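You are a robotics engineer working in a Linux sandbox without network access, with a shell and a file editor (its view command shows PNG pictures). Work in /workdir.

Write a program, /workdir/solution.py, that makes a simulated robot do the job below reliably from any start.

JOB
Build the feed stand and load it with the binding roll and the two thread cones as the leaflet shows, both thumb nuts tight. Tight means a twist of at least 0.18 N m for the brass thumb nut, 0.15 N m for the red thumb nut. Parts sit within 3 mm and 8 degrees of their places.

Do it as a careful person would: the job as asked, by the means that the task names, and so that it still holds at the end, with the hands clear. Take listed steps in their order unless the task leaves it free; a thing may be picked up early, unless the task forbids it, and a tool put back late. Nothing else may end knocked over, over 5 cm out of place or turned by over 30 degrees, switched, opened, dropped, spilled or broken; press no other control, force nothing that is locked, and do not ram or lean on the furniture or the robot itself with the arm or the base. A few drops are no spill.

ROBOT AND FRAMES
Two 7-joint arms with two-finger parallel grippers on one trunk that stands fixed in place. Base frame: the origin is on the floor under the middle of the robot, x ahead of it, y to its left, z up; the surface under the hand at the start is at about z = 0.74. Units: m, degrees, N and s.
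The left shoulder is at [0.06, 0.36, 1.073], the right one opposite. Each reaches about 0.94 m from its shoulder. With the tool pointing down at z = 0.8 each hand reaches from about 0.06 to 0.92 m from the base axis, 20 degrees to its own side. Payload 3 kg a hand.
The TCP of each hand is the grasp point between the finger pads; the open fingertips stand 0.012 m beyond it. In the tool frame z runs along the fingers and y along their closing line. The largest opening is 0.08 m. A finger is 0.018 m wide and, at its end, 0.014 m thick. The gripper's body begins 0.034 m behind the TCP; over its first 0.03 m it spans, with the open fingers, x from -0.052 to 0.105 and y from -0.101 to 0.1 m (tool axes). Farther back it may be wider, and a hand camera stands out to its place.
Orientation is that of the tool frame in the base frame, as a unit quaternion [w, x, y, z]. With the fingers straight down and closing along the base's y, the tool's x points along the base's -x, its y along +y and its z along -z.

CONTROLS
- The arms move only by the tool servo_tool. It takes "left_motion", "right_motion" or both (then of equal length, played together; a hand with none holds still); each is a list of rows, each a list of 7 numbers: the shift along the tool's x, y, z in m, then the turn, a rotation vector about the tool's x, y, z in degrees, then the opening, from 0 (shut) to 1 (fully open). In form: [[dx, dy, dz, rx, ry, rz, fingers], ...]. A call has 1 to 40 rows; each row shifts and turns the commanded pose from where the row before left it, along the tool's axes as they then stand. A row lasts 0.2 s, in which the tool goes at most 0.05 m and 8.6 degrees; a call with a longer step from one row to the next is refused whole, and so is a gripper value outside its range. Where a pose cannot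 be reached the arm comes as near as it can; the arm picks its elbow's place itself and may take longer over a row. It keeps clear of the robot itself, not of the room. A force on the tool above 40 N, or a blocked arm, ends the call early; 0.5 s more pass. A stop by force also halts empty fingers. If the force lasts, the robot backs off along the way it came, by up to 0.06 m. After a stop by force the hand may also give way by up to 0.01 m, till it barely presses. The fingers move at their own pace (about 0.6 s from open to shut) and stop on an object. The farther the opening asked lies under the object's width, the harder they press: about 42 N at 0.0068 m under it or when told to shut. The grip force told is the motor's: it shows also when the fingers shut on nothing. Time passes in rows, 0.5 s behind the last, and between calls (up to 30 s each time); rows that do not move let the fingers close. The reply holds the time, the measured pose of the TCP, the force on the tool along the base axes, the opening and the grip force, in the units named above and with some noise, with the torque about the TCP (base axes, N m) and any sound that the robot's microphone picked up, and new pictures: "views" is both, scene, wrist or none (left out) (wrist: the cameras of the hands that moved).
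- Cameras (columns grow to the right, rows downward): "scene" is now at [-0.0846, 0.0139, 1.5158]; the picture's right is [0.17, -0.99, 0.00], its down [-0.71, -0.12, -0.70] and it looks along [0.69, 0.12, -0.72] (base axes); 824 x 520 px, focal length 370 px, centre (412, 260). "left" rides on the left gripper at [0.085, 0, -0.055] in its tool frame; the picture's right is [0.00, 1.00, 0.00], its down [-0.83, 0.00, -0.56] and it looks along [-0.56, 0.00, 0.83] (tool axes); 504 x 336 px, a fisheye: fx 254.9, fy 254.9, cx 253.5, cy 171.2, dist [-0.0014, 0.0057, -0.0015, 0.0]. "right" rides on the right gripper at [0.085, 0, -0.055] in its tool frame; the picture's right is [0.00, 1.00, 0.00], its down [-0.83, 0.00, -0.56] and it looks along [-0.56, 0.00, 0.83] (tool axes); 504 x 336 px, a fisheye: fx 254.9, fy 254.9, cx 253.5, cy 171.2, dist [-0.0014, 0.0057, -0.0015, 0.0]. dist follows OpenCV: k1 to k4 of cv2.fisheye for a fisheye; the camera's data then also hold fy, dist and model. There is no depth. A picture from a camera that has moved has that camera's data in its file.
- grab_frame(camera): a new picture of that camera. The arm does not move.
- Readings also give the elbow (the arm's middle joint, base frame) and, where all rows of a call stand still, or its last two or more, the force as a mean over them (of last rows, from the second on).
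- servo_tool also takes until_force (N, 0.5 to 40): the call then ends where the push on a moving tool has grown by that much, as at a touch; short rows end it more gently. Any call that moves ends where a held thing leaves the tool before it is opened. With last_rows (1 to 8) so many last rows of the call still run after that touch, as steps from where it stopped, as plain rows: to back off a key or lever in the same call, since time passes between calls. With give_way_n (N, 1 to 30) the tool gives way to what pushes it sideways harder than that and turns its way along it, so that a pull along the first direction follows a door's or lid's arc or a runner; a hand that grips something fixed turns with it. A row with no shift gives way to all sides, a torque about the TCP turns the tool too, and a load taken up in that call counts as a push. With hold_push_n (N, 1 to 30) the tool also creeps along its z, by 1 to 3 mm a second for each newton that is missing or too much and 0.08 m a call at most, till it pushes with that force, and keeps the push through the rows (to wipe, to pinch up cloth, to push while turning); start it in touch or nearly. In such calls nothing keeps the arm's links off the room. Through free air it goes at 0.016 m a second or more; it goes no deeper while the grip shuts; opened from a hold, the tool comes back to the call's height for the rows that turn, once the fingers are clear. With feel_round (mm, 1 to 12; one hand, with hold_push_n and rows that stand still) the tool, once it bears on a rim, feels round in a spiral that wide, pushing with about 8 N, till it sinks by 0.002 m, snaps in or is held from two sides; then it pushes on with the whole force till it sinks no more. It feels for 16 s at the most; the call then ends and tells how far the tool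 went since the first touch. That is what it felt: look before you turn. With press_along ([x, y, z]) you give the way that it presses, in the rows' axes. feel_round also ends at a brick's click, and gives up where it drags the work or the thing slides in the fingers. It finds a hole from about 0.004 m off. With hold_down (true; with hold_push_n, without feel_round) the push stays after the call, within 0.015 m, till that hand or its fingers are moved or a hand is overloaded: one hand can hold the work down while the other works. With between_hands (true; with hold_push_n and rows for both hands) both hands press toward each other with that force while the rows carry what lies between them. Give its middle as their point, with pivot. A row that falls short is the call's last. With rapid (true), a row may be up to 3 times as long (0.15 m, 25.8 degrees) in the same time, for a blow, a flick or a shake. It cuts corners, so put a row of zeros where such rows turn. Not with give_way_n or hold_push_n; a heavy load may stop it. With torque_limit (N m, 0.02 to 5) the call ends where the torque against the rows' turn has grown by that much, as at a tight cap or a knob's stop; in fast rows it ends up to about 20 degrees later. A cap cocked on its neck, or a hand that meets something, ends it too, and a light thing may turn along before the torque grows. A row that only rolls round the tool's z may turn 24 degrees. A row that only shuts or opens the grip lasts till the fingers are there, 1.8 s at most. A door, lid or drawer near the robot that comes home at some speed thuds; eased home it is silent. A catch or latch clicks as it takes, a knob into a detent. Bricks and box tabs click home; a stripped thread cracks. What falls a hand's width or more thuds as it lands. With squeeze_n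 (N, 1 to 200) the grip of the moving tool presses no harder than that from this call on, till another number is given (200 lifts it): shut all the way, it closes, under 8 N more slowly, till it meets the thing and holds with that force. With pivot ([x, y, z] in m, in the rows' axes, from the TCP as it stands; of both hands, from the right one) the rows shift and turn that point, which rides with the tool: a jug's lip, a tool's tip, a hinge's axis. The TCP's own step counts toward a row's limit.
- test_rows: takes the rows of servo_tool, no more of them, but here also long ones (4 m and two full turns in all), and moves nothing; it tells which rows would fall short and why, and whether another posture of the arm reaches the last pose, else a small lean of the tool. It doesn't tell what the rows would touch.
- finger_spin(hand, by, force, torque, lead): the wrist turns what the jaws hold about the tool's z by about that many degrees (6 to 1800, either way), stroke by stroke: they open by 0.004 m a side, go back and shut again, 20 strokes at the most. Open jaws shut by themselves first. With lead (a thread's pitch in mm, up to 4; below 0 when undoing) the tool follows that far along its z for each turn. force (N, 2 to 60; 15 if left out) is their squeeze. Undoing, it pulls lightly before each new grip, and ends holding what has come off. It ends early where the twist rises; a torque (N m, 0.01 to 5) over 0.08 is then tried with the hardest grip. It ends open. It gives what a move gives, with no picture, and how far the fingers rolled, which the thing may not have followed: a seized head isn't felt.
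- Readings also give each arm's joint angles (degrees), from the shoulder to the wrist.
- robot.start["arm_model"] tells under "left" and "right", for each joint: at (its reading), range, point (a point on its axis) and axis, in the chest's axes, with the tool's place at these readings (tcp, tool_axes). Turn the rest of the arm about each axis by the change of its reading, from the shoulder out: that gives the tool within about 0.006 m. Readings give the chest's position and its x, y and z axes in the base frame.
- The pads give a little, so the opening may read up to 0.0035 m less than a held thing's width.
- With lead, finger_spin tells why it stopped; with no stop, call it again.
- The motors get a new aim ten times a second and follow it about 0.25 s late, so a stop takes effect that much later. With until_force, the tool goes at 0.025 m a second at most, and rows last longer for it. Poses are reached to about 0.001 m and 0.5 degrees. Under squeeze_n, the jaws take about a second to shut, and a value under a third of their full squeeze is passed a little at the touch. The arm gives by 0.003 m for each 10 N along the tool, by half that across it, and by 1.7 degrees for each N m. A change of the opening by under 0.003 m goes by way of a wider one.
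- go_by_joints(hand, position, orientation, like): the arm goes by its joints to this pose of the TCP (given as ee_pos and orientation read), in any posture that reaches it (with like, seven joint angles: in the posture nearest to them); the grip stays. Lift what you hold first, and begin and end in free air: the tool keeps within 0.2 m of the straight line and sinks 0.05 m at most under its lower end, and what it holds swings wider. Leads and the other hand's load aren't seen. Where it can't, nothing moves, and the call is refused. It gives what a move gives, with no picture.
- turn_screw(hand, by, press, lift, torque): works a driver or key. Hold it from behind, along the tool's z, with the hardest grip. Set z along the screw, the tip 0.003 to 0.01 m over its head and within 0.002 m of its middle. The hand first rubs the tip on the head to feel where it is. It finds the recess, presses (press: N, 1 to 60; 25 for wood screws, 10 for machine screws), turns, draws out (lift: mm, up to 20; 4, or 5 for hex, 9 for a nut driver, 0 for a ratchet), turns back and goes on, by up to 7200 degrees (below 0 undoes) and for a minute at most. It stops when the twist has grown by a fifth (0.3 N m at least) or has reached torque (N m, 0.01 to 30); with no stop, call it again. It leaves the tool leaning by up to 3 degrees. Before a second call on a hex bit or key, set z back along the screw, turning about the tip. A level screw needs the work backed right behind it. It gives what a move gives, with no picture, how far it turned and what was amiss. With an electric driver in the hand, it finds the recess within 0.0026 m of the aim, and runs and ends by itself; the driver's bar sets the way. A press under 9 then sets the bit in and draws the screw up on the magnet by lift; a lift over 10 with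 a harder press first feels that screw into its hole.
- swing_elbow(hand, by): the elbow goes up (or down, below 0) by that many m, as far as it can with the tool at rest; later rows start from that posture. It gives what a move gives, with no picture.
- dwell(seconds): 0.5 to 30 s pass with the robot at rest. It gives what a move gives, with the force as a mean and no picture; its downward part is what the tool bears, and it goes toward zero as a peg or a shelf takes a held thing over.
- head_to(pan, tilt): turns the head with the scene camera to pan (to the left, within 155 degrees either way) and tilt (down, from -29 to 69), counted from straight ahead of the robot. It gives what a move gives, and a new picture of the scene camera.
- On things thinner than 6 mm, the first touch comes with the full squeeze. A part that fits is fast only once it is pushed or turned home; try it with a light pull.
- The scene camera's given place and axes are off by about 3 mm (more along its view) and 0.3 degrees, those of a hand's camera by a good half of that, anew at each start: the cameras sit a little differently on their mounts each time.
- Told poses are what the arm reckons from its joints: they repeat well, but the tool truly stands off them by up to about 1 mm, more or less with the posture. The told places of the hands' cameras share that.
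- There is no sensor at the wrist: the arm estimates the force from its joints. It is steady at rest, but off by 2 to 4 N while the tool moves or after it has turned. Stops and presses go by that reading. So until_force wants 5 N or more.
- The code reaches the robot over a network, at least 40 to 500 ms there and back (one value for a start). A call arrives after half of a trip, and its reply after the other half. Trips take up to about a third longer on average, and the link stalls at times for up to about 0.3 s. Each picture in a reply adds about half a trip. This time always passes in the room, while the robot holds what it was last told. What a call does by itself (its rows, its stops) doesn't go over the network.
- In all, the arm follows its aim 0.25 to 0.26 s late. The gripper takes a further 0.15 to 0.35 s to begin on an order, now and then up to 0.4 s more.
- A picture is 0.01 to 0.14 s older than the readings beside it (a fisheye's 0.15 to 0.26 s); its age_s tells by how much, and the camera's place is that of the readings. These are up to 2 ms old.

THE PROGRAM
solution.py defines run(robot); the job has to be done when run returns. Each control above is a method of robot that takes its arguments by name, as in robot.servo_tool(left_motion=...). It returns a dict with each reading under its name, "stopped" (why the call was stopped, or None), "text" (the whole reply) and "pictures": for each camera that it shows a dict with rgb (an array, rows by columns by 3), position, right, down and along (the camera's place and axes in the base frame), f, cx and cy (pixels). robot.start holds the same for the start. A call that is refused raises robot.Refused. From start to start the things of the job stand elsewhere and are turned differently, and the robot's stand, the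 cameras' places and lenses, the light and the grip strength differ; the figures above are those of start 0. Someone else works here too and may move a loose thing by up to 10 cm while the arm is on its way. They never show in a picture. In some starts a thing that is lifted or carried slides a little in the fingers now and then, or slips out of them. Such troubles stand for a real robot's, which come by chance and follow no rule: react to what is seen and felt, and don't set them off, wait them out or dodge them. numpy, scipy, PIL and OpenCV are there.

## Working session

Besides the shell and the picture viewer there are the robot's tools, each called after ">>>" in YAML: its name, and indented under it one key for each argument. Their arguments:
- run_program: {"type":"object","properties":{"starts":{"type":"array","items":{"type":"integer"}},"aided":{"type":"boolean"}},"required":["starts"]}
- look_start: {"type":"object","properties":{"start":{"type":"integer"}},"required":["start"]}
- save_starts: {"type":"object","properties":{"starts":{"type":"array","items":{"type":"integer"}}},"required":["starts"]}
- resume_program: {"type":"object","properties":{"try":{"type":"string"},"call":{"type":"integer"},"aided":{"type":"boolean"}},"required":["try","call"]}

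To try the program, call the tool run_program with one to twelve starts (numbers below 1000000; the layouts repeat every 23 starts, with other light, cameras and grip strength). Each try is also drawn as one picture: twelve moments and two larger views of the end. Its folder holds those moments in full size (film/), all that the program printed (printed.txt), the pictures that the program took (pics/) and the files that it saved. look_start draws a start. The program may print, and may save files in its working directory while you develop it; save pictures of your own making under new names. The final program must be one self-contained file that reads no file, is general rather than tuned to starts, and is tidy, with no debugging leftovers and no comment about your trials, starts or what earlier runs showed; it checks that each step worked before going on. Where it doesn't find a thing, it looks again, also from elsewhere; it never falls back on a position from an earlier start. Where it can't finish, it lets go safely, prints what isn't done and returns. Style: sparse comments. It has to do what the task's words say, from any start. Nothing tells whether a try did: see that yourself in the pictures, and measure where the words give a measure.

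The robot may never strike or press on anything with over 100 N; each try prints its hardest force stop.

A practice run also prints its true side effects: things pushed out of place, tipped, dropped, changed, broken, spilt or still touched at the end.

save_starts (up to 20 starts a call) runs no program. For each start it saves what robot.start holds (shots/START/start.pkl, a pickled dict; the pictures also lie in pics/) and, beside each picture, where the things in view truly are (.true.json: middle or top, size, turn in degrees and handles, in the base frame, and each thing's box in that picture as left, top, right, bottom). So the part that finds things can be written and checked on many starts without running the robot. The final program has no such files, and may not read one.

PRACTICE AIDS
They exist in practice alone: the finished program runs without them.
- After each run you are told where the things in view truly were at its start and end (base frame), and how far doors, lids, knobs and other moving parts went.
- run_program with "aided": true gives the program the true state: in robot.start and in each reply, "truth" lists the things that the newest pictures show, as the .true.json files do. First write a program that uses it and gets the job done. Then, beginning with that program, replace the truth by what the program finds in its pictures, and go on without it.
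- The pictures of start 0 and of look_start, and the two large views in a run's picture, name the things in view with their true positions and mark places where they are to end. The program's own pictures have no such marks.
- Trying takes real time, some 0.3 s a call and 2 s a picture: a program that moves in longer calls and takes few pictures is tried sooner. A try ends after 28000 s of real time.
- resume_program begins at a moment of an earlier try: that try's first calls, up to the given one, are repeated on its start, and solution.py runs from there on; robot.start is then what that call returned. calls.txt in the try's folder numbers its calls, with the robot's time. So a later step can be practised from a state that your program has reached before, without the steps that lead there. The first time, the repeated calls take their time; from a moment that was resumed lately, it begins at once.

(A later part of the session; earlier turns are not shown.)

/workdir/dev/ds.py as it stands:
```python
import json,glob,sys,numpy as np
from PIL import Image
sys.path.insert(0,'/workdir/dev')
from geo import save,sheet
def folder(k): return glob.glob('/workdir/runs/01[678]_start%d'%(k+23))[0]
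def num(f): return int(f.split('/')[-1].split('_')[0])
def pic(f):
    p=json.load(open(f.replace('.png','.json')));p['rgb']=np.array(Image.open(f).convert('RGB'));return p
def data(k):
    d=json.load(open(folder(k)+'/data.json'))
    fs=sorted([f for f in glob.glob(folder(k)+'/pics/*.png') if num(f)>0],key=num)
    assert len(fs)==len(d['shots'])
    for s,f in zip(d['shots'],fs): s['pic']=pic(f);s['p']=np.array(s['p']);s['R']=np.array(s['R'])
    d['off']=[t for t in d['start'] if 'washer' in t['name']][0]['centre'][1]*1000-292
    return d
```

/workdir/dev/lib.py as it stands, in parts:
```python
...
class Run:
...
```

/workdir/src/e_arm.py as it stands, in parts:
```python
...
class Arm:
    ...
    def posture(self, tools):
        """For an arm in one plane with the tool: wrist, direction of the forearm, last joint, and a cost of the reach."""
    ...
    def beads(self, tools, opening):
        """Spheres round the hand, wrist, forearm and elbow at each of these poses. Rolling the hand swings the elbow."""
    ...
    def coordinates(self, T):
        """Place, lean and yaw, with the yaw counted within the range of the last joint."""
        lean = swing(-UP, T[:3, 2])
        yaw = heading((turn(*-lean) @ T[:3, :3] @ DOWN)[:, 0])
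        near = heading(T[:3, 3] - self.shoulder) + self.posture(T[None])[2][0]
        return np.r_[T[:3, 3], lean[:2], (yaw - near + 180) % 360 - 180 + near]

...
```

```bash
cd /workdir; cat src/f_plan.py; cat dev/lib.py dev/devlog.py build.py dev/tail.sh dev/show.py
```

```text
# ---------------------------------------------------------------- planning

# Width between the fingers, squeeze, and grips: height on the part and how far it lies beyond the grasp point.
GRASPS = {
    'washer': (50, 15, [(2, 6), (3, 10.5)]), 'pad': (50.6, 12, [(4, 5), (5, 9.5)]), 'plate': (60, 20, [(4, 5), (5, 9.5)]),
    'white flange': (38, 25, [(9, 8), (11.5, 8.5)]), 'yellow flange': (30, 25, [(10, 6.5), (13, 8)]),
    'roller': (16, 20, [(16, 2)]), 'spring': (16, 12, [(8, 6)]), 'roll': (30, 40, [(25, 0)]),
    'brass nut': (31, 20, [(7.5, 8), (10.5, 9.5)]), 'red nut': (25, 20, [(7.5, 8), (10.5, 9.5)]),
    'pin': (8, 25, [(70, 0), (50, 9.5)]), 'mast': (12, 40, [(158, 0), (120, 6)]), 'guide': (20, 25, [(19, 2)]),
    'holder': (29, 20, [(33, 0), (29, 4), (36, 6)]), 'red cone': (37, 25, [(80, 0), (62, 0)]), 'black cone': (37, 25, [(80, 0), (62, 0)]),
}
PITCHES = (0, 10, 18, 26, 33, 39, 45, 53, 62, 70, 77, 90, 100, 110, 117, 124, 135)
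FINGER_ROOM, HOVER, ROLL_WALL, ROLL_ASIDE, HUB_HEIGHT = 11, 50, 33, 14, 12

Grip = namedtuple('Grip', 'tool width cost')
Plan = namedtuple('Plan', 'cost arm thing grip tool goal')
NO_PLAN = Plan(np.inf, *[None] * 5)


class Goal:
    """A place for a part, given in the frame of its host. The part meets its post `entry` above that place."""

    def __init__(self, host, offset, entry=0., kind='mat', step=None):
        self.host, self.offset, self.entry, self.kind, self.step = host, offset, entry, kind, step

    @property
    def T(self):
        return self.host.T @ self.offset if self.host else self.offset

    @property
    def seat(self):
        return raised(self.T, -HUB_HEIGHT * (self.kind == 'hub'))

    def height(self, thing):
        return thing.T[2, 3] - self.seat[2, 3]


def spins(thing):
    """The turns about its own axis that leave a part as it is."""
    step = {'guide': 360, 'mast': 90}.get(thing.name, 10)
    return np.array([pose(axes=turn(z=a)) for a in range(0, 360, step)])


def grips(thing):
    width, _, heights = GRASPS[thing.name]
    lying, found = 60 < tilt(thing.T) < 120, []
    for rank, (height, beyond) in enumerate(heights + [(thing.shape.height / 2, 8)] * int(lying)):
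        for pitch, yaw in grid(sorted({*PITCHES, *np.negative(PITCHES)}), [0, 180] if thing.name == 'guide' else [0]):
            for aside in (-ROLL_WALL, ROLL_WALL) if thing.name == 'roll' else [0]:
                lean = np.radians(abs(abs(pitch) - tilt(thing.T)))
                if lean < 1:
                    least = 12 - (width / 2 - 1.8 - 9 * np.sin(lean)) / np.cos(lean) if lying else 0
                    tool = pose(UP * height, turn(z=yaw) @ turn(y=pitch) @ DOWN) @ pose((0, aside, -max(beyond, least)))
                    found.append(Grip(tool, width, 0.3 * rank + abs(pitch) / 20 + 0.3 * (pitch != 0)))
    if lying and thing.shape.height < 60:
        found.append(Grip(pose(UP * thing.shape.height / 2, turn(x=90)) @ pose((0, 0, -4)), thing.shape.height, 3))
    return sorted(found, key=lambda grip: grip.cost)


def way_out(thing):
    return thing.T[:3, 2] if tilt(thing.T) < 60 else UP


def backed(tools, by):
    tools = tools.copy()
    tools[:, :3, 3] += by
    return tools


def crowding(gaps, least, enough):
    return np.where(gaps < least, np.inf, 3 * ramp(gaps, enough, least) ** 2)


class Planner:
    """Chooses arms, grips and ways that are in reach and touch nothing."""

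    def __init__(self, bench, arms):
        self.bench, self.arms = bench, arms

    def gaps(self, beads, *but):
        walls = (self.bench.wall_distance(beads[..., :3]) - beads[..., 3]).min(-1)
        return np.minimum(self.bench.room(beads, self.bench.things(*but)), walls)

    def ground(self, beads):
        return (self.bench.ground_distance(beads[..., :3]) - beads[..., 3]).min(-1)

    def strain(self, arm, tools, opening, *but):
        """The cost of being at these poses."""
        beads = arm.beads(tools, opening)
        return arm.posture(tools)[3] + crowding(self.gaps(beads, *but), 2.5, 12) + crowding(self.ground(beads), 1.5, 3)

    def picking(self, arm, thing, grip):
        """The cost and tool pose of the best way to take a thing with this grip."""
        tools, opening = thing.T @ spins(thing) @ grip.tool, grip.width + FINGER_ROOM
        costs = arm.posture(tools)[3]
        for back in (0, 12, 28, 50, 80):
            left = np.flatnonzero(costs < np.inf)
            if len(left):
                poses = backed(tools[left], back * way_out(thing))
                costs[left] = np.maximum(costs[left], self.strain(arm, poses, opening, thing))
                if thing.name != 'roll':
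                    costs[left[self.bench.room(arm.beads(poses, opening), [thing]) < 1.2]] = np.inf
        return grip.cost + costs.min(), tools[costs.argmin()]

    def placing(self, arm, thing, tool, width, goal):
        """The cost, the part's pose from the goal, and the height to let go at, for a tool posed so on the part."""
        turns = spins(thing)
        if goal.kind == 'hub':
            toward = unit(tool[:3, 1] * dot(tool[:3, 1], tool[:3, 3]) * [1, 1, 0])
            turns = np.vstack([turns @ pose(3 * toward + side * ROLL_ASIDE * np.cross(UP, toward)) for side in (-1, 1)])
        tools, opening = goal.T @ turns @ tool, width + FINGER_ROOM
        costs, heights = arm.posture(tools)[3], np.zeros(len(tools))
        if goal.kind == 'thread' and angle(tool[:3, 2], -UP) > 3:
            return np.inf, None, 0
        left, but = np.flatnonzero(costs < np.inf), [thing] + [self.bench.base] * (goal.kind == 'hub')
        while len(left):
            beads = arm.beads(backed(tools[left], heights[left, None] * UP), opening)
            short = np.maximum(2 - self.gaps(beads, *but), 0.5 - self.ground(beads))
            left, short = left[short > 0], short[short > 0]
            heights[left] += np.maximum(short, 1.5)
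            costs[heights > max(goal.entry - 10, 0)] = np.inf
            left = left[costs[left] < np.inf]
        for back in (9, 25, 50, goal.entry + HOVER):
            left = np.flatnonzero(costs < np.inf)
            if len(left):
                poses = backed(tools[left], np.minimum(heights[left, None] + back, goal.entry + HOVER) * UP)
                costs[left] = np.maximum(costs[left], self.strain(arm, poses, opening, *but))
        if goal.kind == 'hub':
            costs += self.strain(arm, goal.T @ np.array([pusher(T[:3, 3], 60) for T in turns]), 60, thing)
        if goal.kind == 'thread':
            costs += abs(arm.posture(tools)[2] + 45 * arm.sign - 120) / 60
        costs += heights / 30
        return costs.min(), turns[costs.argmin()], heights[costs.argmin()]

    def direct(self, thing, goal, picks, limit=np.inf):
        """The best plan that takes a thing to a goal in one go. picks keeps what was worked out for taking it."""
        best = NO_PLAN._replace(cost=limit)
        for k, grip in enumerate(grips(thing)):
            for arm in self.arms:
                if grip.cost < best.cost - 0.3:
                    if (arm, k) not in picks:
                        picks[arm, k] = self.picking(arm, thing, grip)
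                    cost, tool = picks[arm, k]
                    if cost < best.cost:
                        cost += self.placing(arm, thing, grip.tool, grip.width, goal)[0]
                    if cost < best.cost:
                        best = Plan(cost, arm, thing, grip, tool, goal)
        return best if best.arm else NO_PLAN

    def spots(self, thing, toward):
        """Free places on the mat for a part, the best first."""
        bench = self.bench
        places = apply(bench.mat, grid(np.arange(-140, 101, 10), np.arange(-400, 401, 10), [MAT_TOP - TABLE_TOP]))
        columns = bench.screens(thing)
        room = (np.linalg.norm(places[:, None, :2] - columns[:, :2], axis=2) - columns[:, 2]).min(1)
        room = np.minimum(room, box_distance(places, bench.base.T, [*-BASE_HALF, 0], [*BASE_HALF, 12])) - thing.shape.radius
        edge = np.array([bench.inside_mat(place)[0] for place in places]) - thing.shape.radius
        costs = crowding(room, 15, 50) + crowding(edge, 3, 20) + apart(places.T, toward) / 150
        for _ in range(5):
            if costs.min() < np.inf:
                place = places[costs.argmin()]
                yield Goal(None, pose(place, bench.mat[:3, :3])), crowding(room[costs.argmin()], 15, 50)
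                costs[apart(places.T, place) < 70] = np.inf

    def plan(self, thing, goal, depth=2):
        """The next move for a part: to its goal, or to a place from where it is easier to handle."""
        picks = {}
        best = self.direct(thing, goal, picks)
        detour = 8 if thing.name in ('pin', 'mast', 'guide', 'spring') else 2.5

        def better(stop, extra, depth):
            plan = self.direct(thing, stop, picks, best.cost - extra)
            if plan.arm:
                with self.bench.supposing({thing: stop.T}):
                    plan = plan._replace(cost=plan.cost + extra + self.plan(thing, goal, depth).cost)
            return min(best, plan, key=first)

        if depth and best.cost > detour + 0.5:
            for stop, cost in self.spots(thing, goal.T[:3, 3]):
                best = better(stop, detour + cost, 0)
        if depth > 1 and best.cost > 14 and tilt(thing.T) > 60:
            for stop, cost in self.spots(thing, thing.middle - [280, 0, 0]):
                for yaw in (90, -90, 60, -60, 120, -120, 30, -30, 0):
                    T = thing.shape.rested(stop.T[:3, 3], turn(z=yaw) @ turn(y=90 + thing.shape.taper), MAT_TOP)
                    if best.cost > 19:
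                        best = better(Goal(None, T), detour + cost, 1)
        return best

    def graspable(self, thing, moves):
        """Whether a thing could be taken once parts had been moved to these poses, or away."""
        with self.bench.supposing(moves):
            return any(self.picking(arm, thing, grip)[0] < 5 + grip.cost for grip in grips(thing) for arm in self.arms)

    def aside(self, thing, needed, moves):
        """A plan that sets a thing down before the base so that the needed one can be taken."""
        picks = {}
        for stop, _ in self.spots(thing, apply(self.bench.base.T, [-BASE_HALF[0] - 45, 0, 0])):
            plan = self.direct(thing, stop, picks)
            if plan.arm and self.graspable(needed, {**moves, thing: stop.T}):
                return plan
        return NO_PLAN

    def clearing(self, thing, loose):
        """A plan that moves one of the fewest parts that keep the hand from a thing."""
        away = {part: None for part in loose if apart(part.middle, thing.middle) < 300}
        if not self.graspable(thing, away):
            return NO_PLAN
        for part in sorted(away, key=lambda part: -apart(part.middle, thing.middle)):
            fewer = {other: None for other in away if other is not part}
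            if self.graspable(thing, fewer):
                away = fewer
        return min([NO_PLAN] + [self.aside(part, thing, away) for part in away], key=first)

    def next_move(self, things, goal):
        """The move for one of these like parts, or first for a part that is in its way or would be shut in by it."""
        plan = min((self.plan(thing, goal) for thing in things), key=first)
        loose = [part for part in self.bench.parts if not part.seated and part.T is not None and part not in things]
        if not plan.arm:
            return min((self.clearing(thing, loose) for thing in things), key=first)
        for part in loose if plan.goal is goal else ():
            if apart(part.middle, goal.T[:3, 3]) < 250 and not part.standing and not self.graspable(part, {plan.thing: goal.T}):
                rescue = self.aside(part, part, {plan.thing: goal.T})
                if rescue.arm:
                    return rescue
        return plan

    def lookout(self, arm, tool, out):
        """A pose from which the camera sees the place of a grasp from another side."""
        choices = grid([70, 110, 150], [70, -70, 40, -40, 0])
        tools = np.array([spun(shifted(tool, back * out), roll) for back, roll in choices])
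        beads = arm.beads(tools, 80)
        costs = arm.posture(tools)[3] + crowding(self.gaps(beads), 2.5, 30) + (choices[:, 0] - abs(choices[:, 1])) / 40
        return tools[costs.argmin()]

    def route(self, arm, end):
        """The lowest arch to a pose that keeps clear of all that is known and over any loose part, if need be off the wall."""
        start, best = arm.tool, (-np.inf, None)
        load = arm.held and np.c_[apply(arm.hold, arm.held.shape.edges[::5, :3]), np.ones(len(arm.held.shape.edges[::5]))]
        near = apart(start[:3, 3], end[:3, 3]) < 40
        limits = [np.inf] + [self.bench.free_y] * int(max(start[1, 3], end[1, 3]) > self.bench.free_y)
        for height, limit in grid(np.arange(min(start[2, 3], end[2, 3]) - 30 * near, 1120, 15), limits):
            tops = [raised(T, max(height - T[2, 3], 0)) for T in (start, end)]
            corners = [start, tops[0], *[shifted(T, [0, min(limit - T[1, 3], 0), 0]) for T in tops], tops[1], end]
            corners = [b for a, b in zip(corners, corners[1:]) if not np.allclose(a, b)] or [end]
            poses = np.array([start] + sum([arm.line(a, b, 20) for a, b in zip([start] + corners, corners)], []))
            hand, links = np.split(arm.beads(poses, max(arm.opening, arm.width)), [-LINK_BEADS], axis=1)
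            if arm.held:
                hand = np.hstack([hand, carried(poses, load)])
            away = np.minimum(*[apart(poses[:, :3, 3].T, T[:3, 3]) for T in (start, end)])
            if (hand[away > 30, :, 2] < 855).any() or np.isinf(arm.posture(poses)[3][away > 30]).any():
                continue
            spare = min((gaps - np.minimum(min(gaps[0], gaps[-1], 20) - 1 + away, 20)).min()
                        for gaps in (self.gaps(hand, arm.held), self.gaps(links, arm.held)))
            best = max(best, (spare, corners), key=first)
            if spare >= 0:
                break
        if best[0] < -14:
            raise Trouble(f'no clear way for the {arm.side} arm')
        return best[1]


def pusher(aside, distance):
    """The open hand, from the top of the hub, behind a roll that lies so far aside."""
    return tool_at(distance * unit(aside * [1, 1, 0]) + UP * 16, heading(aside) + 180)
import sys,glob,os
sys.path.insert(0,'/workdir/dev')
from ds import *
from geo import axes
for _f in sorted(glob.glob('/workdir/src/[a-z]_*.py')): exec(compile(open(_f).read(),_f,'exec'))
NONE=np.zeros((0,5))
def tool_of(p):
    A=axes(p).T;N=np.array([[0,1,0],[-.8262,0,-.5634],[-.5634,0,.8262]]).T
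    return pose(1000*np.array(p['position'])-A@CAMERA_FROM_TOOL,A@N.T)
def views_of(d):
    out={}
    for side in ('left','right'):
        mount=np.eye(4);col=None;out[side]=[]
        for s in d['shots']:
            if s['side']!=side: continue
            v=View(s['pic'],tool_of(s['pic']),80,mount,col);col=v.mat_colour;v.rgb=s['pic']['rgb'];v.tag=s['tag'];out[side].append(v)
    return out
def overlay(v,items,others=NONE,size=320,box=None,pad=8):
    R=[v.features(sh,T,others)[0] for sh,T in items];R=np.vstack(R)
    if not len(R): return np.zeros((size,size,3),np.uint8)
    uv=v.project(R[:,:3]);b=uv if box is None else v.project(box)
    c=(b.min(0)+b.max(0))/2;h=(b.max(0)-b.min(0)).max()/2+pad;k=size/2/h
    M=np.array([[-k,0,size/2+k*c[0]],[0,-k,size/2+k*c[1]]])
    im=cv2.warpAffine((255*(v.rgb/255.)**0.7).astype(np.uint8),M,(size,size),flags=cv2.INTER_CUBIC)
    for q,r in zip(uv@M[:,:2].T+M[:,2],R): cv2.circle(im,tuple(int(a) for a in np.round(q)),1,(255,0,255) if r[6:9].any() else (0,255,255),-1)
    return im
PAL=np.array([(255,0,0),(255,140,0),(255,255,0),(0,200,0),(0,80,255),(150,100,50),(0,0,0),(255,255,255),(255,0,255),(120,160,150)],float)
def classes(v):
    m=v.colours.reshape(11,*v.clear.shape)[:10].copy();m[8]*=0.6;m[9]*=0.5
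    im=np.where((m.max(0)>0.3)[...,None],PAL[m.argmax(0)],70)*(0.4+0.6*v.clear[...,None])
    return im.astype(np.uint8)[::-1,::-1]
import pickle
def calibrated(k):
    d=data(k);V=views_of(d);C=pickle.load(open('/workdir/dev/calib.pkl','rb'))
    for side in V: V[side][0].mount[:]=C[k,side][0]
    d['base']=C[k,'left'][1];d['bases']={s:C[k,s][1] for s in V}
    return d,V
def rv(T): return Rotation.from_matrix(T[:3,:3]).as_rotvec(degrees=True)
TRUE={'washer':'washer','white flange':'white','roll':'binding','yellow flange':'yellow','spring':'spring','roller':'roller','pin':'spool pin','plate':'plate','pad':'foam','holder':'holder','black cone':'black thread','red cone':'red thread'}
def true_err(d,name,T):
    mid=apply(T,UP*SHAPES[name].height/2)
    if name=='mast': return np.linalg.norm(mid-[845,-338+d['off'],842]),0
    if name=='guide': return np.linalg.norm(mid-[863.5,181+d['off'],772]),0
    if name not in TRUE: return -1,0
    return min((np.linalg.norm(mid-1000*np.array(t['centre'])),t['tilt']) for t in d['start'] if TRUE[name] in t['name'])
def log(*a,**k): pass
def bench_of(k):
    b=Bench();b.base.T,b.mat,P=pickle.load(open('/workdir/dev/found%d.pkl'%k,'rb'))
    for t,(T,st) in zip(b.parts,P): t.T,t.standing=T,st
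    return b
class Fake:
    start={s+k:v for s,y in (('left',.38),('right',-.38)) for k,v in (('_opening',.08),('_orientation',[0,0,1,0]),('_ee_pos',[.43,y,1.1]),('_ft_force',[0,0,0]),('_joint angles',[0]*7),('_moment',[0]*3))}
def run_dir(n): return glob.glob('/workdir/runs/%03d_*'%n)[0] if isinstance(n,int) else '/workdir/runs/'+n.replace('_','_start').replace('startstart','start')
class Run:
    def __init__(s,n):
        s.dir=run_dir(n);s.rec=pickle.load(open(s.dir+'/rec.pkl','rb'));s.fits=s.rec['fits']
        fs=sorted([f for f in glob.glob(s.dir+'/pics/*.png') if num(f)>0 and 'scene' not in f],key=num)
        s.files={};s.cache={};k=0
        for i in sorted(s.rec['views']):
            r=s.rec['views'][i]
            while k<len(fs) and (r['side'] not in fs[k] or np.linalg.norm(1000*np.array(json.load(open(fs[k][:-3]+'json'))['position'])-apply(r['tool'],[85,0,-55]))>4): k+=1
            if k<len(fs): s.files[i]=fs[k];k+=1
    def view(s,i):
        if i not in s.cache:
            r=s.rec['views'][i];p=pic(s.files[i]);v=View(p,r['tool'],r['width'],r['mount'],r['mat_colour']);v.rgb=p['rgb'];v.id=i;v.truth=r['truth'];v.side=r['side'];s.cache[i]=v
        return s.cache[i]
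def look_of(f): return SHAPES[f['name']]+SHAPES[STANDS[f['name']]] if f['standing'] else SHAPES[f['name']]
def raw(v,P,size=320,pad=8):
    uv=v.project(P);c=(uv.min(0)+uv.max(0))/2;h=(uv.max(0)-uv.min(0)).max()/2+pad;k=size/2/h
    M=np.array([[-k,0,size/2+k*c[0]],[0,-k,size/2+k*c[1]]])
    return cv2.warpAffine((255*(v.rgb/255.)**0.7).astype(np.uint8),M,(size,size),flags=cv2.INTER_CUBIC)


# ---- development logging
import pickle, time
REC = dict(views={}, fits=[], calls=0, moves=[])
STATE = {}
def _r(v, n=1): return np.round(np.asarray(v, float), n).tolist()
def _rv(T): return Rotation.from_matrix(T[:3, :3]).as_rotvec(degrees=True)
def _d(A, B, at=None):
    at = np.zeros(3) if at is None else at
    return '%s %s' % (_r(apply(B, at) - apply(A, at)), _r(_rv(pose(axes=B[:3, :3] @ A[:3, :3].T))))
LINES = []
def say(*a):
    LINES.append('%4d %5.0f ' % (REC['calls'], STATE.get('t', 0)) + ' '.join(map(str, a)))
    open('log.txt', 'a').write(LINES[-1] + '\n')
def _fit(kind, thing, T, views, **k):
    b = STATE['job'].bench
    REC['fits'].append(dict(kind=kind, name=thing.name, standing=thing.standing, before=thing.T, T=T, views=[v.id for v in views], others=b.screens(thing), call=REC['calls'], **k))
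TRUE = {'washer': 'washer', 'white flange': 'white', 'roll': 'binding', 'yellow flange': 'yellow', 'spring': 'spring', 'roller': 'roller', 'pin': 'spool pin', 'plate': 'plate', 'pad': 'foam', 'holder': 'holder', 'black cone': 'black thread', 'red cone': 'red thread'}
def _true(thing, T):
    mid = apply(T, UP * thing.shape.height / 2)
    L = [t for t in STATE.get('truth') or [] if TRUE.get(thing.name, '?') in t['name']]
    if not L: return ''
    t = min(L, key=lambda t: np.linalg.norm(mid - 1000 * np.array(t['centre'])))
    return 'TRUE-est %s tilt %s' % (_r(1000 * np.array(t['centre']) - mid), t['tilt'])
def log(kind, *a):
    if kind == 'follow':
        arm, part, opt = a
        REC['moves'].append((REC['calls'], arm.side, part[-1], arm.tool, arm.force, arm.width, arm.reply[arm.side + '_joint angles'], opt, arm.reply[arm.side + '_elbow']))
        if arm.reply['stopped'] and 'until_force' not in opt: say('STOPPED', arm.reply['stopped'], _r(arm.tool[:3, 3]))
        extra = [l for l in arm.reply['text'].split('\n') if any(w in l.lower() for w in ('sound', 'thud', 'crack', 'click', 'heard', 'microphone'))]
        if extra: say('SOUND', extra)
    elif kind == 'view':
        arm, v = a; v.id = REC['calls']
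        REC['views'][v.id] = dict(side=arm.side, tool=arm.tool, width=arm.width, mount=arm.mount, mat_colour=v.mat_colour, truth=arm.reply.get('truth'))
    elif kind == 'base': say('base', _r(a[0][:3, 3]), _r(_rv(a[0])), _r(a[1], 2))
    elif kind == 'calibrated': say('calibrated', a[0].side, _r(a[1][:3, 3]), _r(_rv(a[1]), 2), 'mount', _r(a[0].mount[:3, 3]), _r(_rv(a[0].mount), 2), _r(a[2], 2))
    elif kind == 'found': say('found', a[0].name, _r(a[1], 2), *(() if a[0].T is None else (_r(a[0].T[:3, 3]), 't%d' % tilt(a[0].T), a[0].standing)))
    elif kind == 'inspect':
        t, T, views, score, share = a; _fit(kind, t, T, views, score=score); say('  inspect', t.name, _d(t.T, T), 'score %.2f share %.2f' % (score, share), _true(t, T))
    elif kind == 'hold':
        arm, firm, slid, views, scores, took = a; t = arm.held; I = inverse(arm.tool); _fit(kind, t, firm, views, slid=slid, scores=scores)
        say('  hold', 'firm', _d(I @ t.T, I @ firm), 'slid', _d(I @ t.T, I @ slid), _r(scores, 2), 'SLID' * took, _true(t, firm))
    elif kind == 'host':
        t, T, views, share = a; _fit(kind, t, T, views, score=share); say('  host', t.name, _d(t.T, T, UP * t.shape.height), 'share %.2f' % share, 'at', _r(T[:3, 3]), 't%.1f' % tilt(T))
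    elif kind == 'onpost':
        t, goal, T, views, score, share = a; _fit(kind, t, T, views, score=score); say('  onpost', t.name, _r(T[:3, 3] - goal.seat[:3, 3]), 't%.1f' % tilt(T), 'score %.2f share %.2f' % (score, share), _true(t, T))
    elif kind == 'plan':
        name, p, goal = a
        say('PLAN', name, *(('none',) if not p.arm else (p.thing.name, p.arm.side, 'cost %.1f pitch %d' % (p.cost, angle(p.grip.tool[:3, 2], -UP)), 'from', _r(p.thing.T[:3, 3], 0), '' if p.goal is goal else 'to %s' % _r(p.goal.T[:3, 3], 0))))
        pickle.dump(REC, open('rec.pkl', 'wb'))
    elif kind == 'aim':
        arm, goal = a; t = arm.held
        if 'truth' in STATE['robot'].start and t.name in TRUE and goal.host:
            r = STATE['robot'].grab_frame(camera=arm.side); REC['calls'] += 1
            v = View(r['pictures'][arm.side], arm.tool, arm.width, arm.mount, arm.mat_colour); v.id = REC['calls']
            REC['views'][v.id] = dict(side=arm.side, tool=arm.tool, width=arm.width, mount=arm.mount, mat_colour=v.mat_colour, truth=r.get('truth'))
            _fit('aim', t, t.T, [v], goal=goal.T)
            L = [q for q in r.get('truth') or [] if TRUE[t.name] in q['name']]
            if L:
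                q = min(L, key=lambda q: np.linalg.norm(t.middle - 1000 * np.array(q['centre'])))
                b = STATE['job'].bench.base.T; nominal = np.array([695, 60 + 50 * round((b[1, 3] - 60) / 50), 0]) + apply(inverse(b), goal.T[:3, 3])
                e = (1000 * np.array(q['centre']) - nominal) * [1, 1, 0]
                say('  AIM', t.name, 'true miss', _r(e[:2], 2), 'tool', _r((e @ arm.tool[:3, :3])[:2], 2), 'believed', _r((t.middle - goal.T[:3, 3])[:2], 2), 'tilt', q['tilt'])
    elif kind == 'grip': say('  grip w %.1f (%.1f) F %s' % (a[0].width, a[1].grip.width, _r(a[0].force)), a[0].reply[a[0].side + '_grasp_force'])
    elif kind in ('touch', 'entry', 'down', 'push'): say('  ' + kind, 'left %.1f F %s' % (a[1], _r(a[0].force)), 'z %.1f' % a[0].tool[2, 3], 'stop' if a[0].reply['stopped'] else '')
    elif kind == 'stroke': say('    stroke', a[1], 'w %.1f F %s M %s z %.1f' % (a[0].width, _r(a[0].force), a[0].reply[a[0].side + '_moment'], a[0].tool[2, 3]), a[0].reply[a[0].side + '_grasp_force'])
    elif kind == 'trouble':
        import sys
        say('TROUBLE', sys.exc_info()[1]); pickle.dump(a[0].bench, open('bench%d.pkl' % REC['calls'], 'wb')) if False else None
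    else: say(kind, *a)
class Counting:
    def __init__(s, robot): s.robot = robot; s.start = robot.start; s.Refused = robot.Refused
    def __getattr__(s, name):
        def call(**k):
            r = getattr(s.robot, name)(**k); REC['calls'] += 1
            STATE['t'] = r.get('time_s', STATE.get('t', 0))
            if r.get('pictures'): STATE['truth'] = r.get('truth')
            return r
        return call
def run(robot):
    STATE['robot'] = robot; job = STATE['job'] = Job(Counting(robot))
    try:
        job.build()
    finally:
        REC['end'] = [(t.name, t.T, t.seated) for t in [job.bench.base] + job.bench.parts]
        pickle.dump(REC, open('rec.pkl', 'wb'))
"""python build.py [final]: joins src/ into solution.py"""
import glob, re, sys
text = ''.join(open(f).read() + '\n' for f in sorted(glob.glob('/workdir/src/[a-z]_*.py'))).rstrip('\n') + '\n'
text = re.sub(r'\n{4,}', '\n\n\n', text)
if sys.argv[1:] == ['final']:
    text = re.sub(r'^ *log\(.*\n', '', text, flags=re.M)
else:
    text += open('/workdir/dev/devlog.py').read()
compile(text, 'solution.py', 'exec')
open('/workdir/solution.py', 'w').write(text)
print(len(text.split('\n')), 'lines')
#!/bin/bash
awk -v a=$2 -v b=$3 '$1>=a && $1<=b' /workdir/runs/${1/_/_start}/log.txt | cut -c1-175
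"""show.py run call[,call..] [kind] : overlays of the fits made at these calls"""
from lib import *
r=Run(sys.argv[1]);calls=[int(c) for c in sys.argv[2].split(',')];ims=[]
for f in r.fits:
    if f['call'] in calls and (len(sys.argv)<4 or f['kind'] in sys.argv[3]):
        v=r.view(f['views'][-1]);sh=look_of(f);box=apply(f['T'],sh.edges[:,:3])
        if f['name']=='base': box=box[np.linalg.norm(box-v.tool[:3,3],axis=1)<160]
        ims+=[raw(v,box,400),overlay(v,[(sh,f['T'])],f['others'],400,box)]
sheet('show',ims,4)
```

```bash
cd /workdir/dev; ./tail.sh 024_15 296 445
```

```text
 296   664   down left 1.0 F [-1.1, 0.0, -0.6] z 816.2 
 299   669   onpost pad [0.6, -0.2, 1.0] t0.4 score 0.89 share 0.97 TRUE-est [0.6, 0.9, -1.5] tilt 0
 299   669 PLAN pad pad right cost 0.8 pitch 0 from [747.0, -256.0, 761.0] 
 302   677   inspect pad [-0.2, 0.8, -0.2] [0.1, -0.1, -0.0] score 0.96 share 0.29 TRUE-est [0.3, -0.4, 0.2] tilt 0
 303   680   inspect pad [0.1, -0.3, 0.5] [-0.0, -0.1, -0.0] score 0.95 share 0.23 TRUE-est [0.2, -0.1, -0.3] tilt 0
 306   684 TROUBLE the fingers met something at the pad
 308   688 PLAN pad pad right cost 0.8 pitch 0 from [747.0, -256.0, 761.0] 
 309   695   inspect pad [-0.1, -0.0, -0.4] [-0.0, 0.1, 0.0] score 0.99 share 0.32 TRUE-est [0.3, -0.0, 0.1] tilt 0
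 310   699 STOPPED stopped in row 18 (right hand): the force on the tool passed its limit at 40 N (the readings are from after the stop); the commanded pose is now the measure
 310   699 TROUBLE the right arm was stopped: stopped in row 18 (right hand): the force on the tool passed its limit at 40 N (the readings are from after the stop); the comman
 312   703 PLAN pad pad right cost 0.8 pitch 0 from [747.0, -256.0, 761.0] 
 313   706   inspect pad [0.6, 0.6, -0.6] [0.0, -0.1, -0.0] score 0.94 share 0.31 TRUE-est [-0.3, -0.6, 0.7] tilt 0
 314   709   inspect pad [-0.4, -0.5, 0.8] [-0.0, 0.1, 0.0] score 0.95 share 0.26 TRUE-est [0.2, -0.1, -0.1] tilt 0
 317   714   grip w 50.5 (50.6) F [-1.0, -1.0, 0.4] 10.2
 319   720   hold firm [-0.4, 0.1, -0.3] [-0.0, 0.2, 0.0] slid [-0.4, 0.1, -0.3] [-0.1, 0.3, -0.0] [0.24, 0.24]  TRUE-est [-0.2, -1.1, -0.5] tilt 1
 319   720   host base [0.2, 0.3, 0.4] [0.0, 0.0, -0.1] share 0.75 at [694.1, 61.2, 752.3] t0.1
 319   720   host pin [1.1, -1.5, -0.0] [1.2, 0.8, -0.0] share 0.85 at [676.1, -59.8, 763.8] t1.4
 321   721   AIM pad true miss [1.17, -0.72] tool [-0.2, -1.36] believed [1.94, -1.62] tilt 1
 322   724   entry left 0.4 F [-0.5, -0.7, 2.0] z 850.8 
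 324   727   down left 0.2 F [0.0, 0.2, -1.0] z 816.9 
 327   732   onpost pad [-0.4, -0.0, 1.1] t1.3 score 0.92 share 0.92 TRUE-est [-0.2, 0.2, -1.0] tilt 0
 327   732 PLAN holder holder left cost 0.0 pitch 0 from [585.0, -23.0, 752.0] 
 329   739   inspect holder [0.0, 0.2, 0.1] [-0.0, 0.0, 0.0] score 0.63 share 0.14 TRUE-est [0.2, 0.1, -0.4] tilt 0
 330   742   inspect holder [-0.0, 0.1, 0.0] [0.1, 0.0, 0.0] score 0.72 share 0.13 TRUE-est [0.2, -0.0, -0.4] tilt 0
 333   747   grip w 29.1 (29.0) F [-0.9, -0.3, -2.6] 20.3
 335   751   hold firm [-0.2, -0.2, 0.2] [0.1, -0.2, 0.0] slid [-0.1, -0.2, -0.4] [0.1, -1.4, 0.0] [0.05, 0.04]  TRUE-est [0.3, 0.3, 0.2] tilt 0
 335   751   host base [0.4, -0.9, -0.4] [0.0, 0.0, -0.1] share 0.79 at [694.4, 60.3, 751.8] t0.1
 335   751   host pin [-1.0, 0.3, -0.1] [-0.2, -0.8, 0.0] share 0.77 at [676.2, 37.7, 764.3] t0.5
 337   753   AIM holder true miss [-0.5, 0.37] tool [0.5, 0.37] believed [-0.23, 0.27] tilt 1
 338   756   entry left 0.4 F [-1.5, -0.1, 1.1] z 875.3 
 340   760   down left 1.1 F [-0.8, 0.2, -0.1] z 826.1 
 343   764   onpost holder [0.1, -0.3, -1.4] t0.3 score 0.76 share 0.44 TRUE-est [-0.0, 0.3, 0.8] tilt 0
 343   764 PLAN holder mast right cost 0.9 pitch 0 from [845.0, -339.0, 753.0] to [575.0, 60.0, 752.0]
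 346   773   inspect mast [-1.1, -0.8, -0.1] [-0.3, 0.3, 0.3] score 0.74 share 0.16 
 347   777   inspect mast [0.0, 0.5, -0.6] [0.0, 0.0, -0.7] score 0.80 share 0.15 
 350   781   grip w 11.8 (12.0) F [2.1, -1.1, -0.3] 35.2
 352   788   hold firm [-2.1, 0.4, -0.0] [-0.1, -0.7, 0.0] slid [-5.2, 0.3, -0.2] [-0.1, 0.3, -0.0] [0.16, 0.2]  
 354   791   touch left 1.9 F [0.0, 0.9, 2.0] z 909.5 
 357   796   inspect mast [-0.7, -0.7, -0.4] [-0.1, -0.0, 0.6] score 0.65 share 0.24 
 357   796 PLAN holder holder right cost 12.9 pitch 77 from [933.0, -394.0, 759.0] to [627.0, -300.0, 769.0]
 358   807   inspect holder [5.3, -4.1, -0.6] [0.2, -0.6, -2.1] score 0.66 share 0.02 TRUE-est [-0.2, 3.5, -1.0] tilt 96
 358   807 PLAN holder holder right cost 12.8 pitch 70 from [938.0, -398.0, 758.0] to [665.0, -303.0, 769.0]
 359   814   inspect holder [0.6, 4.6, 0.4] [-0.5, 0.3, 2.3] score 0.64 share 0.04 TRUE-est [-0.5, -0.4, -1.4] tilt 96
 360   817   inspect holder [-0.6, -2.3, -1.6] [1.3, 1.7, -2.9] score 0.50 share 0.02 TRUE-est [-0.3, 0.9, -0.5] tilt 96
 363   822   grip w 31.9 (29.0) F [0.2, 1.2, 2.1] 21.0
 365   832   hold firm [-0.2, -0.0, -0.2] [0.0, 0.0, -0.0] slid [-9.1, 0.1, 7.7] [-0.0, -22.4, 0.0] [-0.06, -0.0]  TRUE-est [-0.5, -0.5, 1.3] tilt 96
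 367   835   touch left 5.6 F [0.3, 0.6, 1.0] z 771.9 stop
 370   840   inspect holder [-1.4, -5.5, 1.3] [1.5, 0.8, 0.5] score 0.27 share -0.05 TRUE-est [2.6, -6.4, -0.9] tilt 96
 370   840 TROUBLE the holder does not sit in its place
 375   853   onpost holder [1.1, -0.6, 48.4] t1.4 score 0.33 share 0.20 TRUE-est [-2.2, 100.1, -48.0] tilt 0
 375   853 found holder 0.96 [686.9, -348.7, 769.3] t95 False
 375   853 PLAN holder holder right cost 17.2 pitch 123 from [687.0, -349.0, 769.0] to [645.0, -293.0, 769.0]
 376   873   inspect holder [0.9, 0.5, -0.1] [-0.6, -0.6, -0.8] score 1.04 share 0.32 TRUE-est [-1.1, -0.8, 0.1] tilt 96
 377   876   inspect holder [-0.6, -0.5, 1.5] [-0.7, -0.4, -0.1] score 0.94 share 0.21 TRUE-est [-0.5, -0.4, -1.1] tilt 96
 380   881   grip w 31.9 (29.0) F [-1.3, -1.5, -0.2] 20.5
 382   889   hold firm [-0.1, 0.1, -0.1] [-0.0, -0.1, 0.0] slid [-1.0, 0.0, 0.9] [-0.0, -0.6, 0.0] [0.09, 0.06]  TRUE-est [0.1, -0.5, -0.8] tilt 96
 383   891 STOPPED stopped in row 2 (right hand): the force on the tool passed its limit at 40 N (the readings are from after the stop); the commanded pose is now the measured
 383   891 TROUBLE the right arm was stopped: stopped in row 2 (right hand): the force on the tool passed its limit at 40 N (the readings are from after the stop); the command
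 394   919   onpost holder [0.9, -0.7, 47.2] t1.4 score 0.42 share 0.17 TRUE-est [-2.0, 100.1, -46.9] tilt 0
 394   919 found holder 0.94 [650.5, -307.2, 768.7] t95 False
 394   919 PLAN holder holder right cost 4.8 pitch 45 from [650.0, -307.0, 769.0] 
 395   927   inspect holder [2.2, 1.5, -1.4] [-1.2, -0.7, -1.2] score 0.97 share 0.24 TRUE-est [-1.4, -0.9, 1.3] tilt 96
 396   930   inspect holder [-1.8, -1.4, 1.9] [1.1, 0.5, 1.8] score 0.87 share 0.13 TRUE-est [-0.1, 0.1, -0.2] tilt 96
 399   936   grip w 30.4 (29.0) F [0.8, 1.3, 0.2] 20.8
 401   944   hold firm [-0.2, 0.1, -0.3] [-0.1, 0.2, 0.1] slid [1.6, 0.1, -1.3] [-0.1, 2.9, 0.1] [0.07, 0.08]  TRUE-est [0.3, 0.5, -1.0] tilt 1
 401   944   host base [-0.1, 1.3, 0.0] [0.0, -0.0, 0.1] share 0.79 at [694.4, 61.5, 751.9] t0.1
 401   944   host pin [-0.5, 0.5, 0.1] [-0.4, -0.4, 0.0] share 0.60 at [676.4, -59.5, 763.5] t0.9
 403   946   AIM holder true miss [1.16, 1.27] tool [-0.15, -1.71] believed [0.9, -0.14] tilt 1
 404   948   entry left 1.8 F [-1.4, -0.3, 1.9] z 868.1 
 406   952   down left 2.0 F [-0.2, -1.2, 4.6] z 818.8 
 409   957   onpost holder [0.3, 0.3, 0.7] t0.8 score 0.68 share 0.49 TRUE-est [-0.3, 0.5, -0.4] tilt 0
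 409   957 PLAN black cone black cone right cost 0.6 pitch 0 from [568.0, -372.0, 754.0] 
 410   960   inspect black cone [-0.2, 1.6, -1.4] [-0.9, 0.5, -0.0] score 0.89 share 0.20 TRUE-est [-0.2, -0.8, -0.2] tilt 0
 411   964   inspect black cone [-0.3, -0.3, 0.8] [0.8, 0.1, -0.0] score 0.92 share 0.16 TRUE-est [0.0, 0.2, -1.0] tilt 0
 414   969   grip w 36.3 (37.0) F [-0.9, 0.6, -0.7] 22.6
 416   975   hold firm [-0.2, -0.1, -0.0] [0.1, -0.1, 0.0] slid [-0.3, -0.1, -0.0] [0.1, -0.1, 0.0] [0.16, 0.16]  TRUE-est [-0.4, -0.6, -1.1] tilt 1
 416   975   host base [0.0, -1.2, -0.2] [-0.0, -0.0, 0.0] share 0.78 at [694.4, 60.3, 751.6] t0.1
 416   975   host pin [-0.0, -0.5, -0.0] [0.4, -0.0, 0.0] share 0.92 at [676.2, 37.8, 764.1] t0.4
 418   976   AIM black cone true miss [-1.49, -0.48] tool [1.55, -0.2] believed [-1.16, -0.3] tilt 1
 419   979   entry left 0.8 F [0.1, -0.5, -0.7] z 922.7 
 421   984   down left 2.0 F [-0.7, -0.3, 3.1] z 874.0 
 424   988   onpost black cone [0.9, 0.1, -0.1] t1.2 score 0.81 share 0.62 TRUE-est [0.1, 0.2, 0.0] tilt 0
 424   988 PLAN red cone red cone right cost 0.0 pitch 0 from [667.0, -191.0, 753.0] 
 425   991   inspect red cone [-3.0, 4.0, 0.0] [-0.0, -0.0, 0.0] score 0.04 share -0.07 TRUE-est [-96.9, -78.6, -23.7] tilt 97
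 428  1004   onpost red cone [-0.5, -0.2, 0.3] t1.6 score 0.19 share 0.19 TRUE-est [-110.6, -204.5, -63.5] tilt 97
 428  1004 found red cone 0.93 [591.2, -228.6, 779.5] t96 False
 428  1004 PLAN red cone red cone right cost 17.7 pitch 100 from [591.0, -229.0, 779.0] to [595.0, -345.0, 779.0]
 430  1019   inspect red cone [0.3, 0.2, -0.4] [0.1, -0.0, -0.2] score 0.87 share 0.20 TRUE-est [-0.5, 0.2, 0.2] tilt 97
 431  1022   inspect red cone [-0.4, 0.0, 1.0] [0.8, -0.5, -0.0] score 0.90 share 0.14 TRUE-est [-0.2, 0.1, -0.1] tilt 97
 434  1029   grip w 36.3 (37.0) F [1.0, -0.9, -0.7] 19.4
 436  1037 STOPPED stopped in row 27 (right hand): the force on the tool passed its limit at 40 N (the readings are from after the stop); the commanded pose is now the measure
 436  1037 TROUBLE the right arm was stopped: stopped in row 27 (right hand): the force on the tool passed its limit at 40 N (the readings are from after the stop); the comman
 445  1059   onpost red cone [1.1, -0.5, 69.5] t0.8 score 0.25 share 0.26 TRUE-est [-42.4, -218.1, -133.8] tilt 97
 445  1059 found red cone 0.94 [638.4, -324.3, 777.4] t96 False
 445  1059 PLAN red cone red cone right cost 4.5 pitch 45 from [638.0, -324.0, 777.0] 
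```

```bash
cd /workdir/runs/024_start15; ls; ls film; sed -n '304,312p;381,385p;434,438p' calls.txt | cut -c1-400
```

```text
calls.txt
film
film.png
log.txt
pics
printed.txt
rec.pkl
solution.py
00_0s.png
01_42s.png
02_110s.png
03_158s.png
04_225s.png
05_316s.png
06_491s.png
07_681s.png
08_853s.png
09_1000s.png
10_1233s.png
11_1406s.png
304 681.7 s servo_tool
305 683.0 s servo_tool
306 684.4 s servo_tool
307 686.0 s servo_tool
308 688.2 s servo_tool
309 694.8 s servo_tool
310 699.0 s servo_tool
311 700.7 s servo_tool
312 702.8 s servo_tool
381 883.0 s servo_tool
382 889.1 s servo_tool
383 890.7 s servo_tool
384 892.0 s servo_tool
385 893.1 s servo_tool
434 1029.4 s servo_tool
435 1031.0 s servo_tool
436 1037.2 s servo_tool
437 1038.4 s servo_tool
438 1039.8 s servo_tool
```

```bash
cd /workdir/dev; cat > t50.py <<'E'
from lib import *
r=Run(sys.argv[1]);a,b=int(sys.argv[2]),int(sys.argv[3])
arms={s:Arm(Fake,s) for s in ('left','right')}
np.set_printoptions(precision=0,suppress=True,linewidth=200)
for c,side,goal,tool,F,w,j,opt,el in r.rec['moves']:
    if a<=c<=b:
        A=arms[side];q=A.coordinates(tool);g=A.coordinates(goal);wr,fo,roll,cost=A.posture(tool[None]);be=A.beads(tool[None],w)[0]
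        print(c,side[0],'at',q,'goal',g,'F',F,'w%.0f'%w,'j',np.array(j),'el',1000*np.array(el),'mod',be[-1,:3],'c%.1f'%cost[0])
E
python t50.py 024_15 300 314; python t50.py 024_15 380 386;python t50.py 024_15 433 440; cat ../runs/024_start15/printed.txt | cut -c1-250
```

```text
300 r at [ 590. -370. 1119.    0.   -0.   -0.] goal [ 590. -370. 1120.    0.    0.    0.] F [-1.  2. -1.] w62 j [-11.  -5.   9. 117.   1.  68.  -2.] el [ 115. -357. 1395.] mod [ 145. -364. 1472.] c0.0
301 r at [ 590. -370. 1120.    0.    0.    0.] goal [ 590. -370. 1120.    0.    0.    0.] F [-1.  1. -1.] w62 j [  1.  -5.  -2. 117.   0.  68.  -1.] el [ 115. -362. 1395.] mod [ 145. -363. 1472.] c0.0
302 r at [ 747. -257.  839.    0.    0.   70.] goal [ 747. -256.  840.    0.    0.   70.] F [-2. -0.  0.] w62 j [  5.  42.   4.  92.  -3.  46. -60.] el [ 331. -329. 1252.] mod [ 385. -372. 1314.] c0.0
303 r at [ 747. -256.  797.   -0.    0.    0.] goal [ 747. -256.  798.    0.    0.   -0.] F [-1.  0. -1.] w62 j [16. 47. -8. 91.  9. 43.  4.] el [ 339. -293. 1229.] mod [ 402. -298. 1289.] c0.0
304 r at [ 747. -256.  793.    0.    0.   -0.] goal [ 747. -256.  790.    0.   -0.   -0.] F [-2.  2.  5.] w62 j [15. 48. -8. 90.  9. 43.  4.] el [ 341. -295. 1226.] mod [ 404. -301. 1285.] c0.0
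305 r at [ 746. -256.  792.    0.    1.   -0.] goal [ 747. -256.  770.    0.   -0.   -0.] F [-0. -0.  1.] w62 j [15. 48. -8. 90.  9. 44.  3.] el [ 342. -295. 1225.] mod [ 404. -302. 1285.] c0.0
306 r at [ 747. -256.  792.    0.    0.   -0.] goal [ 747. -256.  770.    0.   -0.   -0.] F [ 3. -0.  2.] w62 j [15. 48. -8. 90.  9. 43.  3.] el [ 341. -295. 1226.] mod [ 404. -301. 1285.] c0.0
307 r at [ 747. -256.  793.    0.   -0.    0.] goal [ 747. -256.  792.    0.    0.   -0.] F [ 2. -1.  2.] w72 j [15. 47. -8. 91.  9. 42.  3.] el [ 340. -295. 1227.] mod [ 404. -302. 1286.] c0.0
308 r at [ 745. -256.  898.    0.   -1.    0.] goal [ 747. -256.  900.    0.   -0.    0.] F [ 1. -1. -2.] w72 j [16. 36. -9. 93.  7. 51.  4.] el [ 306. -302. 1280.] mod [ 360. -309. 1347.] c0.0
309 r at [ 747. -256.  841.   -0.   -0.  160.] goal [ 747. -256.  840.    0.   -0.  160.] F [-0. -3. -2.] w63 j [  -6.   43.   17.   92.  -16.   48. -142.] el [ 335. -364. 1249.] mod [ 384. -456. 1315.] c0.1
310 r at [ 746. -257.  807.    0.    1.   90.] goal [ 747. -256.  798.    0.   -0.   90.] F [ 2. -1.  1.] w62 j [  3.  46.   7.  91.  -6.  45. -78.] el [ 343. -337. 1234.] mod [ 399. -394. 1294.] c0.0
311 r at [ 746. -257.  807.    0.    1.   90.] goal [ 746. -257.  807.    0.    1.   90.] F [-1. -1. -1.] w73 j [  3.  46.   7.  91.  -6.  44. -78.] el [ 343. -337. 1235.] mod [ 399. -394. 1294.] c0.0
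312 r at [ 746. -256.  900.    0.    1.   90.] goal [ 746. -257.  900.    0.    1.   90.] F [ 1. -2. -2.] w73 j [  2.  37.   8.  91.  -6.  53. -78.] el [ 314. -341. 1278.] mod [ 361. -390. 1345.] c0.0
313 r at [ 747. -256.  840.    0.   -0.   50.] goal [ 747. -256.  840.    0.   -0.   50.] F [ 1. -1. -1.] w64 j [  8.  42.   1.  92.  -1.  46. -41.] el [ 329. -321. 1254.] mod [ 385. -351. 1315.] c0.0
314 r at [ 747. -256.  797.   -0.    0.  120.] goal [ 747. -255.  797.    0.   -0.  120.] F [-0. -1. -1.] w61 j [  -3.   48.   14.   91.  -15.   44. -103.] el [ 348. -355. 1227.] mod [ 402. -421. 1289.] c0.0
380 r at [ 678. -334.  775.   23.   14.  -58.] goal [ 678. -335.  776.   23.   14.  -58.] F [-1. -2. -0.] w32 j [ 12.  47. -17.  95.  40.  62.  30.] el [ 344. -326. 1231.] mod [ 395. -434. 1271.] c0.2
381 r at [ 679. -334.  820.   23.   14.  -58.] goal [ 678. -334.  820.   23.   14.  -58.] F [-1.  0. -2.] w32 j [ 14.  42. -20.  96.  39.  66.  32.] el [ 329. -324. 1255.] mod [ 377. -436. 1298.] c0.2
382 r at [ 681. -348.  775.  -29.   -7.  124.] goal [ 679. -350.  769.  -29.   -7.  124.] F [ 1. -3.  8.] w32 j [ 25.  42. -20. 110. -32.  32. -86.] el [ 316. -274. 1256.] mod [ 362. -255. 1260.] c0.9
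383 r at [ 659. -317.  772.  -29.   -7.  123.] goal [ 657. -312.  773.  -29.   -7.  124.] F [-2. -5. -1.] w32 j [ 28.  40. -20. 114. -33.  32. -82.] el [ 305. -261. 1265.] mod [ 344. -228. 1266.] c0.9
384 r at [ 659. -317.  812.  -28.   -6.  123.] goal [ 659. -317.  812.  -29.   -7.  123.] F [-1. -4. -4.] w32 j [ 28.  35. -20. 115. -32.  36. -85.] el [ 288. -271. 1289.] mod [ 326. -228. 1294.] c0.6
385 r at [ 654. -307.  804.  -28.   -6.  123.] goal [ 654. -307.  804.  -28.   -6.  123.] F [ 0. -4. -3.] w32 j [ 29.  35. -19. 115. -33.  36. -83.] el [ 290. -266. 1285.] mod [ 325. -221. 1289.] c0.6
386 r at [ 654. -307.  772.  -28.   -6.  123.] goal [ 654. -307.  764.  -28.   -6.  123.] F [-2.  2.  1.] w32 j [ 28.  40. -19. 114. -33.  33. -81.] el [ 303. -260. 1267.] mod [ 340. -222. 1268.] c0.8
433 r at [ 549. -295.  770.   -2.    1.   58.] goal [ 549. -295.  769.   -2.    1.   58.] F [ 1. -0. -1.] w48 j [  1.  27.   5. 135. -12.  20. -40.] el [ 275. -348. 1319.] mod [ 347. -351. 1347.] cinf
434 r at [ 549. -295.  770.   -2.    1.   58.] goal [ 549. -295.  770.   -2.    1.   58.] F [ 1. -1. -1.] w36 j [  1.  27.   5. 135. -12.  20. -40.] el [ 275. -348. 1319.] mod [ 347. -351. 1347.] cinf
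435 r at [ 549. -295.  814.   -2.    1.   58.] goal [ 549. -295.  815.   -2.    1.   58.] F [-1.  0. -3.] w36 j [ -0.  20.   7. 137. -10.  25. -42.] el [ 243. -351. 1343.] mod [ 312. -351. 1378.] c0.6
436 r at [ 596. -217.  780.    3.   -0.  -90.] goal [ 595. -216.  764.    3.   -0.  -90.] F [1. 3. 0.] w35 j [ 18.  31.  -3. 125.  10.  24.  96.] el [ 282. -292. 1302.] mod [ 361. -207. 1338.] cinf
437 r at [ 596. -216.  820.    3.   -0.  -90.] goal [ 596. -217.  820.    3.   -0.  -90.] F [ 1.  2. -3.] w35 j [ 19.  25.  -4. 126.   9.  28.  97.] el [ 260. -297. 1324.] mod [ 335. -221. 1365.] cinf
438 r at [ 635. -247.  800.    3.   -0.  -90.] goal [ 635. -246.  800.    3.   -0.  -90.] F [ 1.  4. -2.] w35 j [ 15.  32.  -4. 119.  10.  29.  93.] el [ 289. -304. 1299.] mod [ 363. -230. 1342.] c0.9
439 r at [ 635. -247.  774.    3.   -0.  -90.] goal [ 635. -246.  760.    3.   -0.  -90.] F [-0. -1.  2.] w35 j [ 15.  35.  -4. 118.  11.  27.  92.] el [ 301. -301. 1285.] mod [ 378. -223. 1324.] c1.0
440 r at [ 635. -247.  774.    3.   -0.  -90.] goal [ 635. -247.  774.    3.   -0.  -90.] F [-0. -2.  2.] w48 j [ 15.  35.  -4. 118.  11.  27.  92.] el [ 301. -301. 1285.] mod [ 378. -223. 1324.] c1.0
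Trying again: the fingers met something at the pad.
Trying again: the right arm was stopped: stopped in row 18 (right hand): the force on the tool passed its limit at 40 N (the readings are from after the stop); the commanded pose is now the measured one.
Trying again: the holder does not sit in its place.
Trying again: the right arm was stopped: stopped in row 2 (right hand): the force on the tool passed its limit at 40 N (the readings are from after the stop); the commanded pose is now the measured one.
Trying again: the right arm was stopped: stopped in row 27 (right hand): the force on the tool passed its limit at 40 N (the readings are from after the stop); the commanded pose is now the measured one.
Trying again: the red nut would not go to its place.
The feed stand is built and loaded, and both thumb nuts are tight.
```

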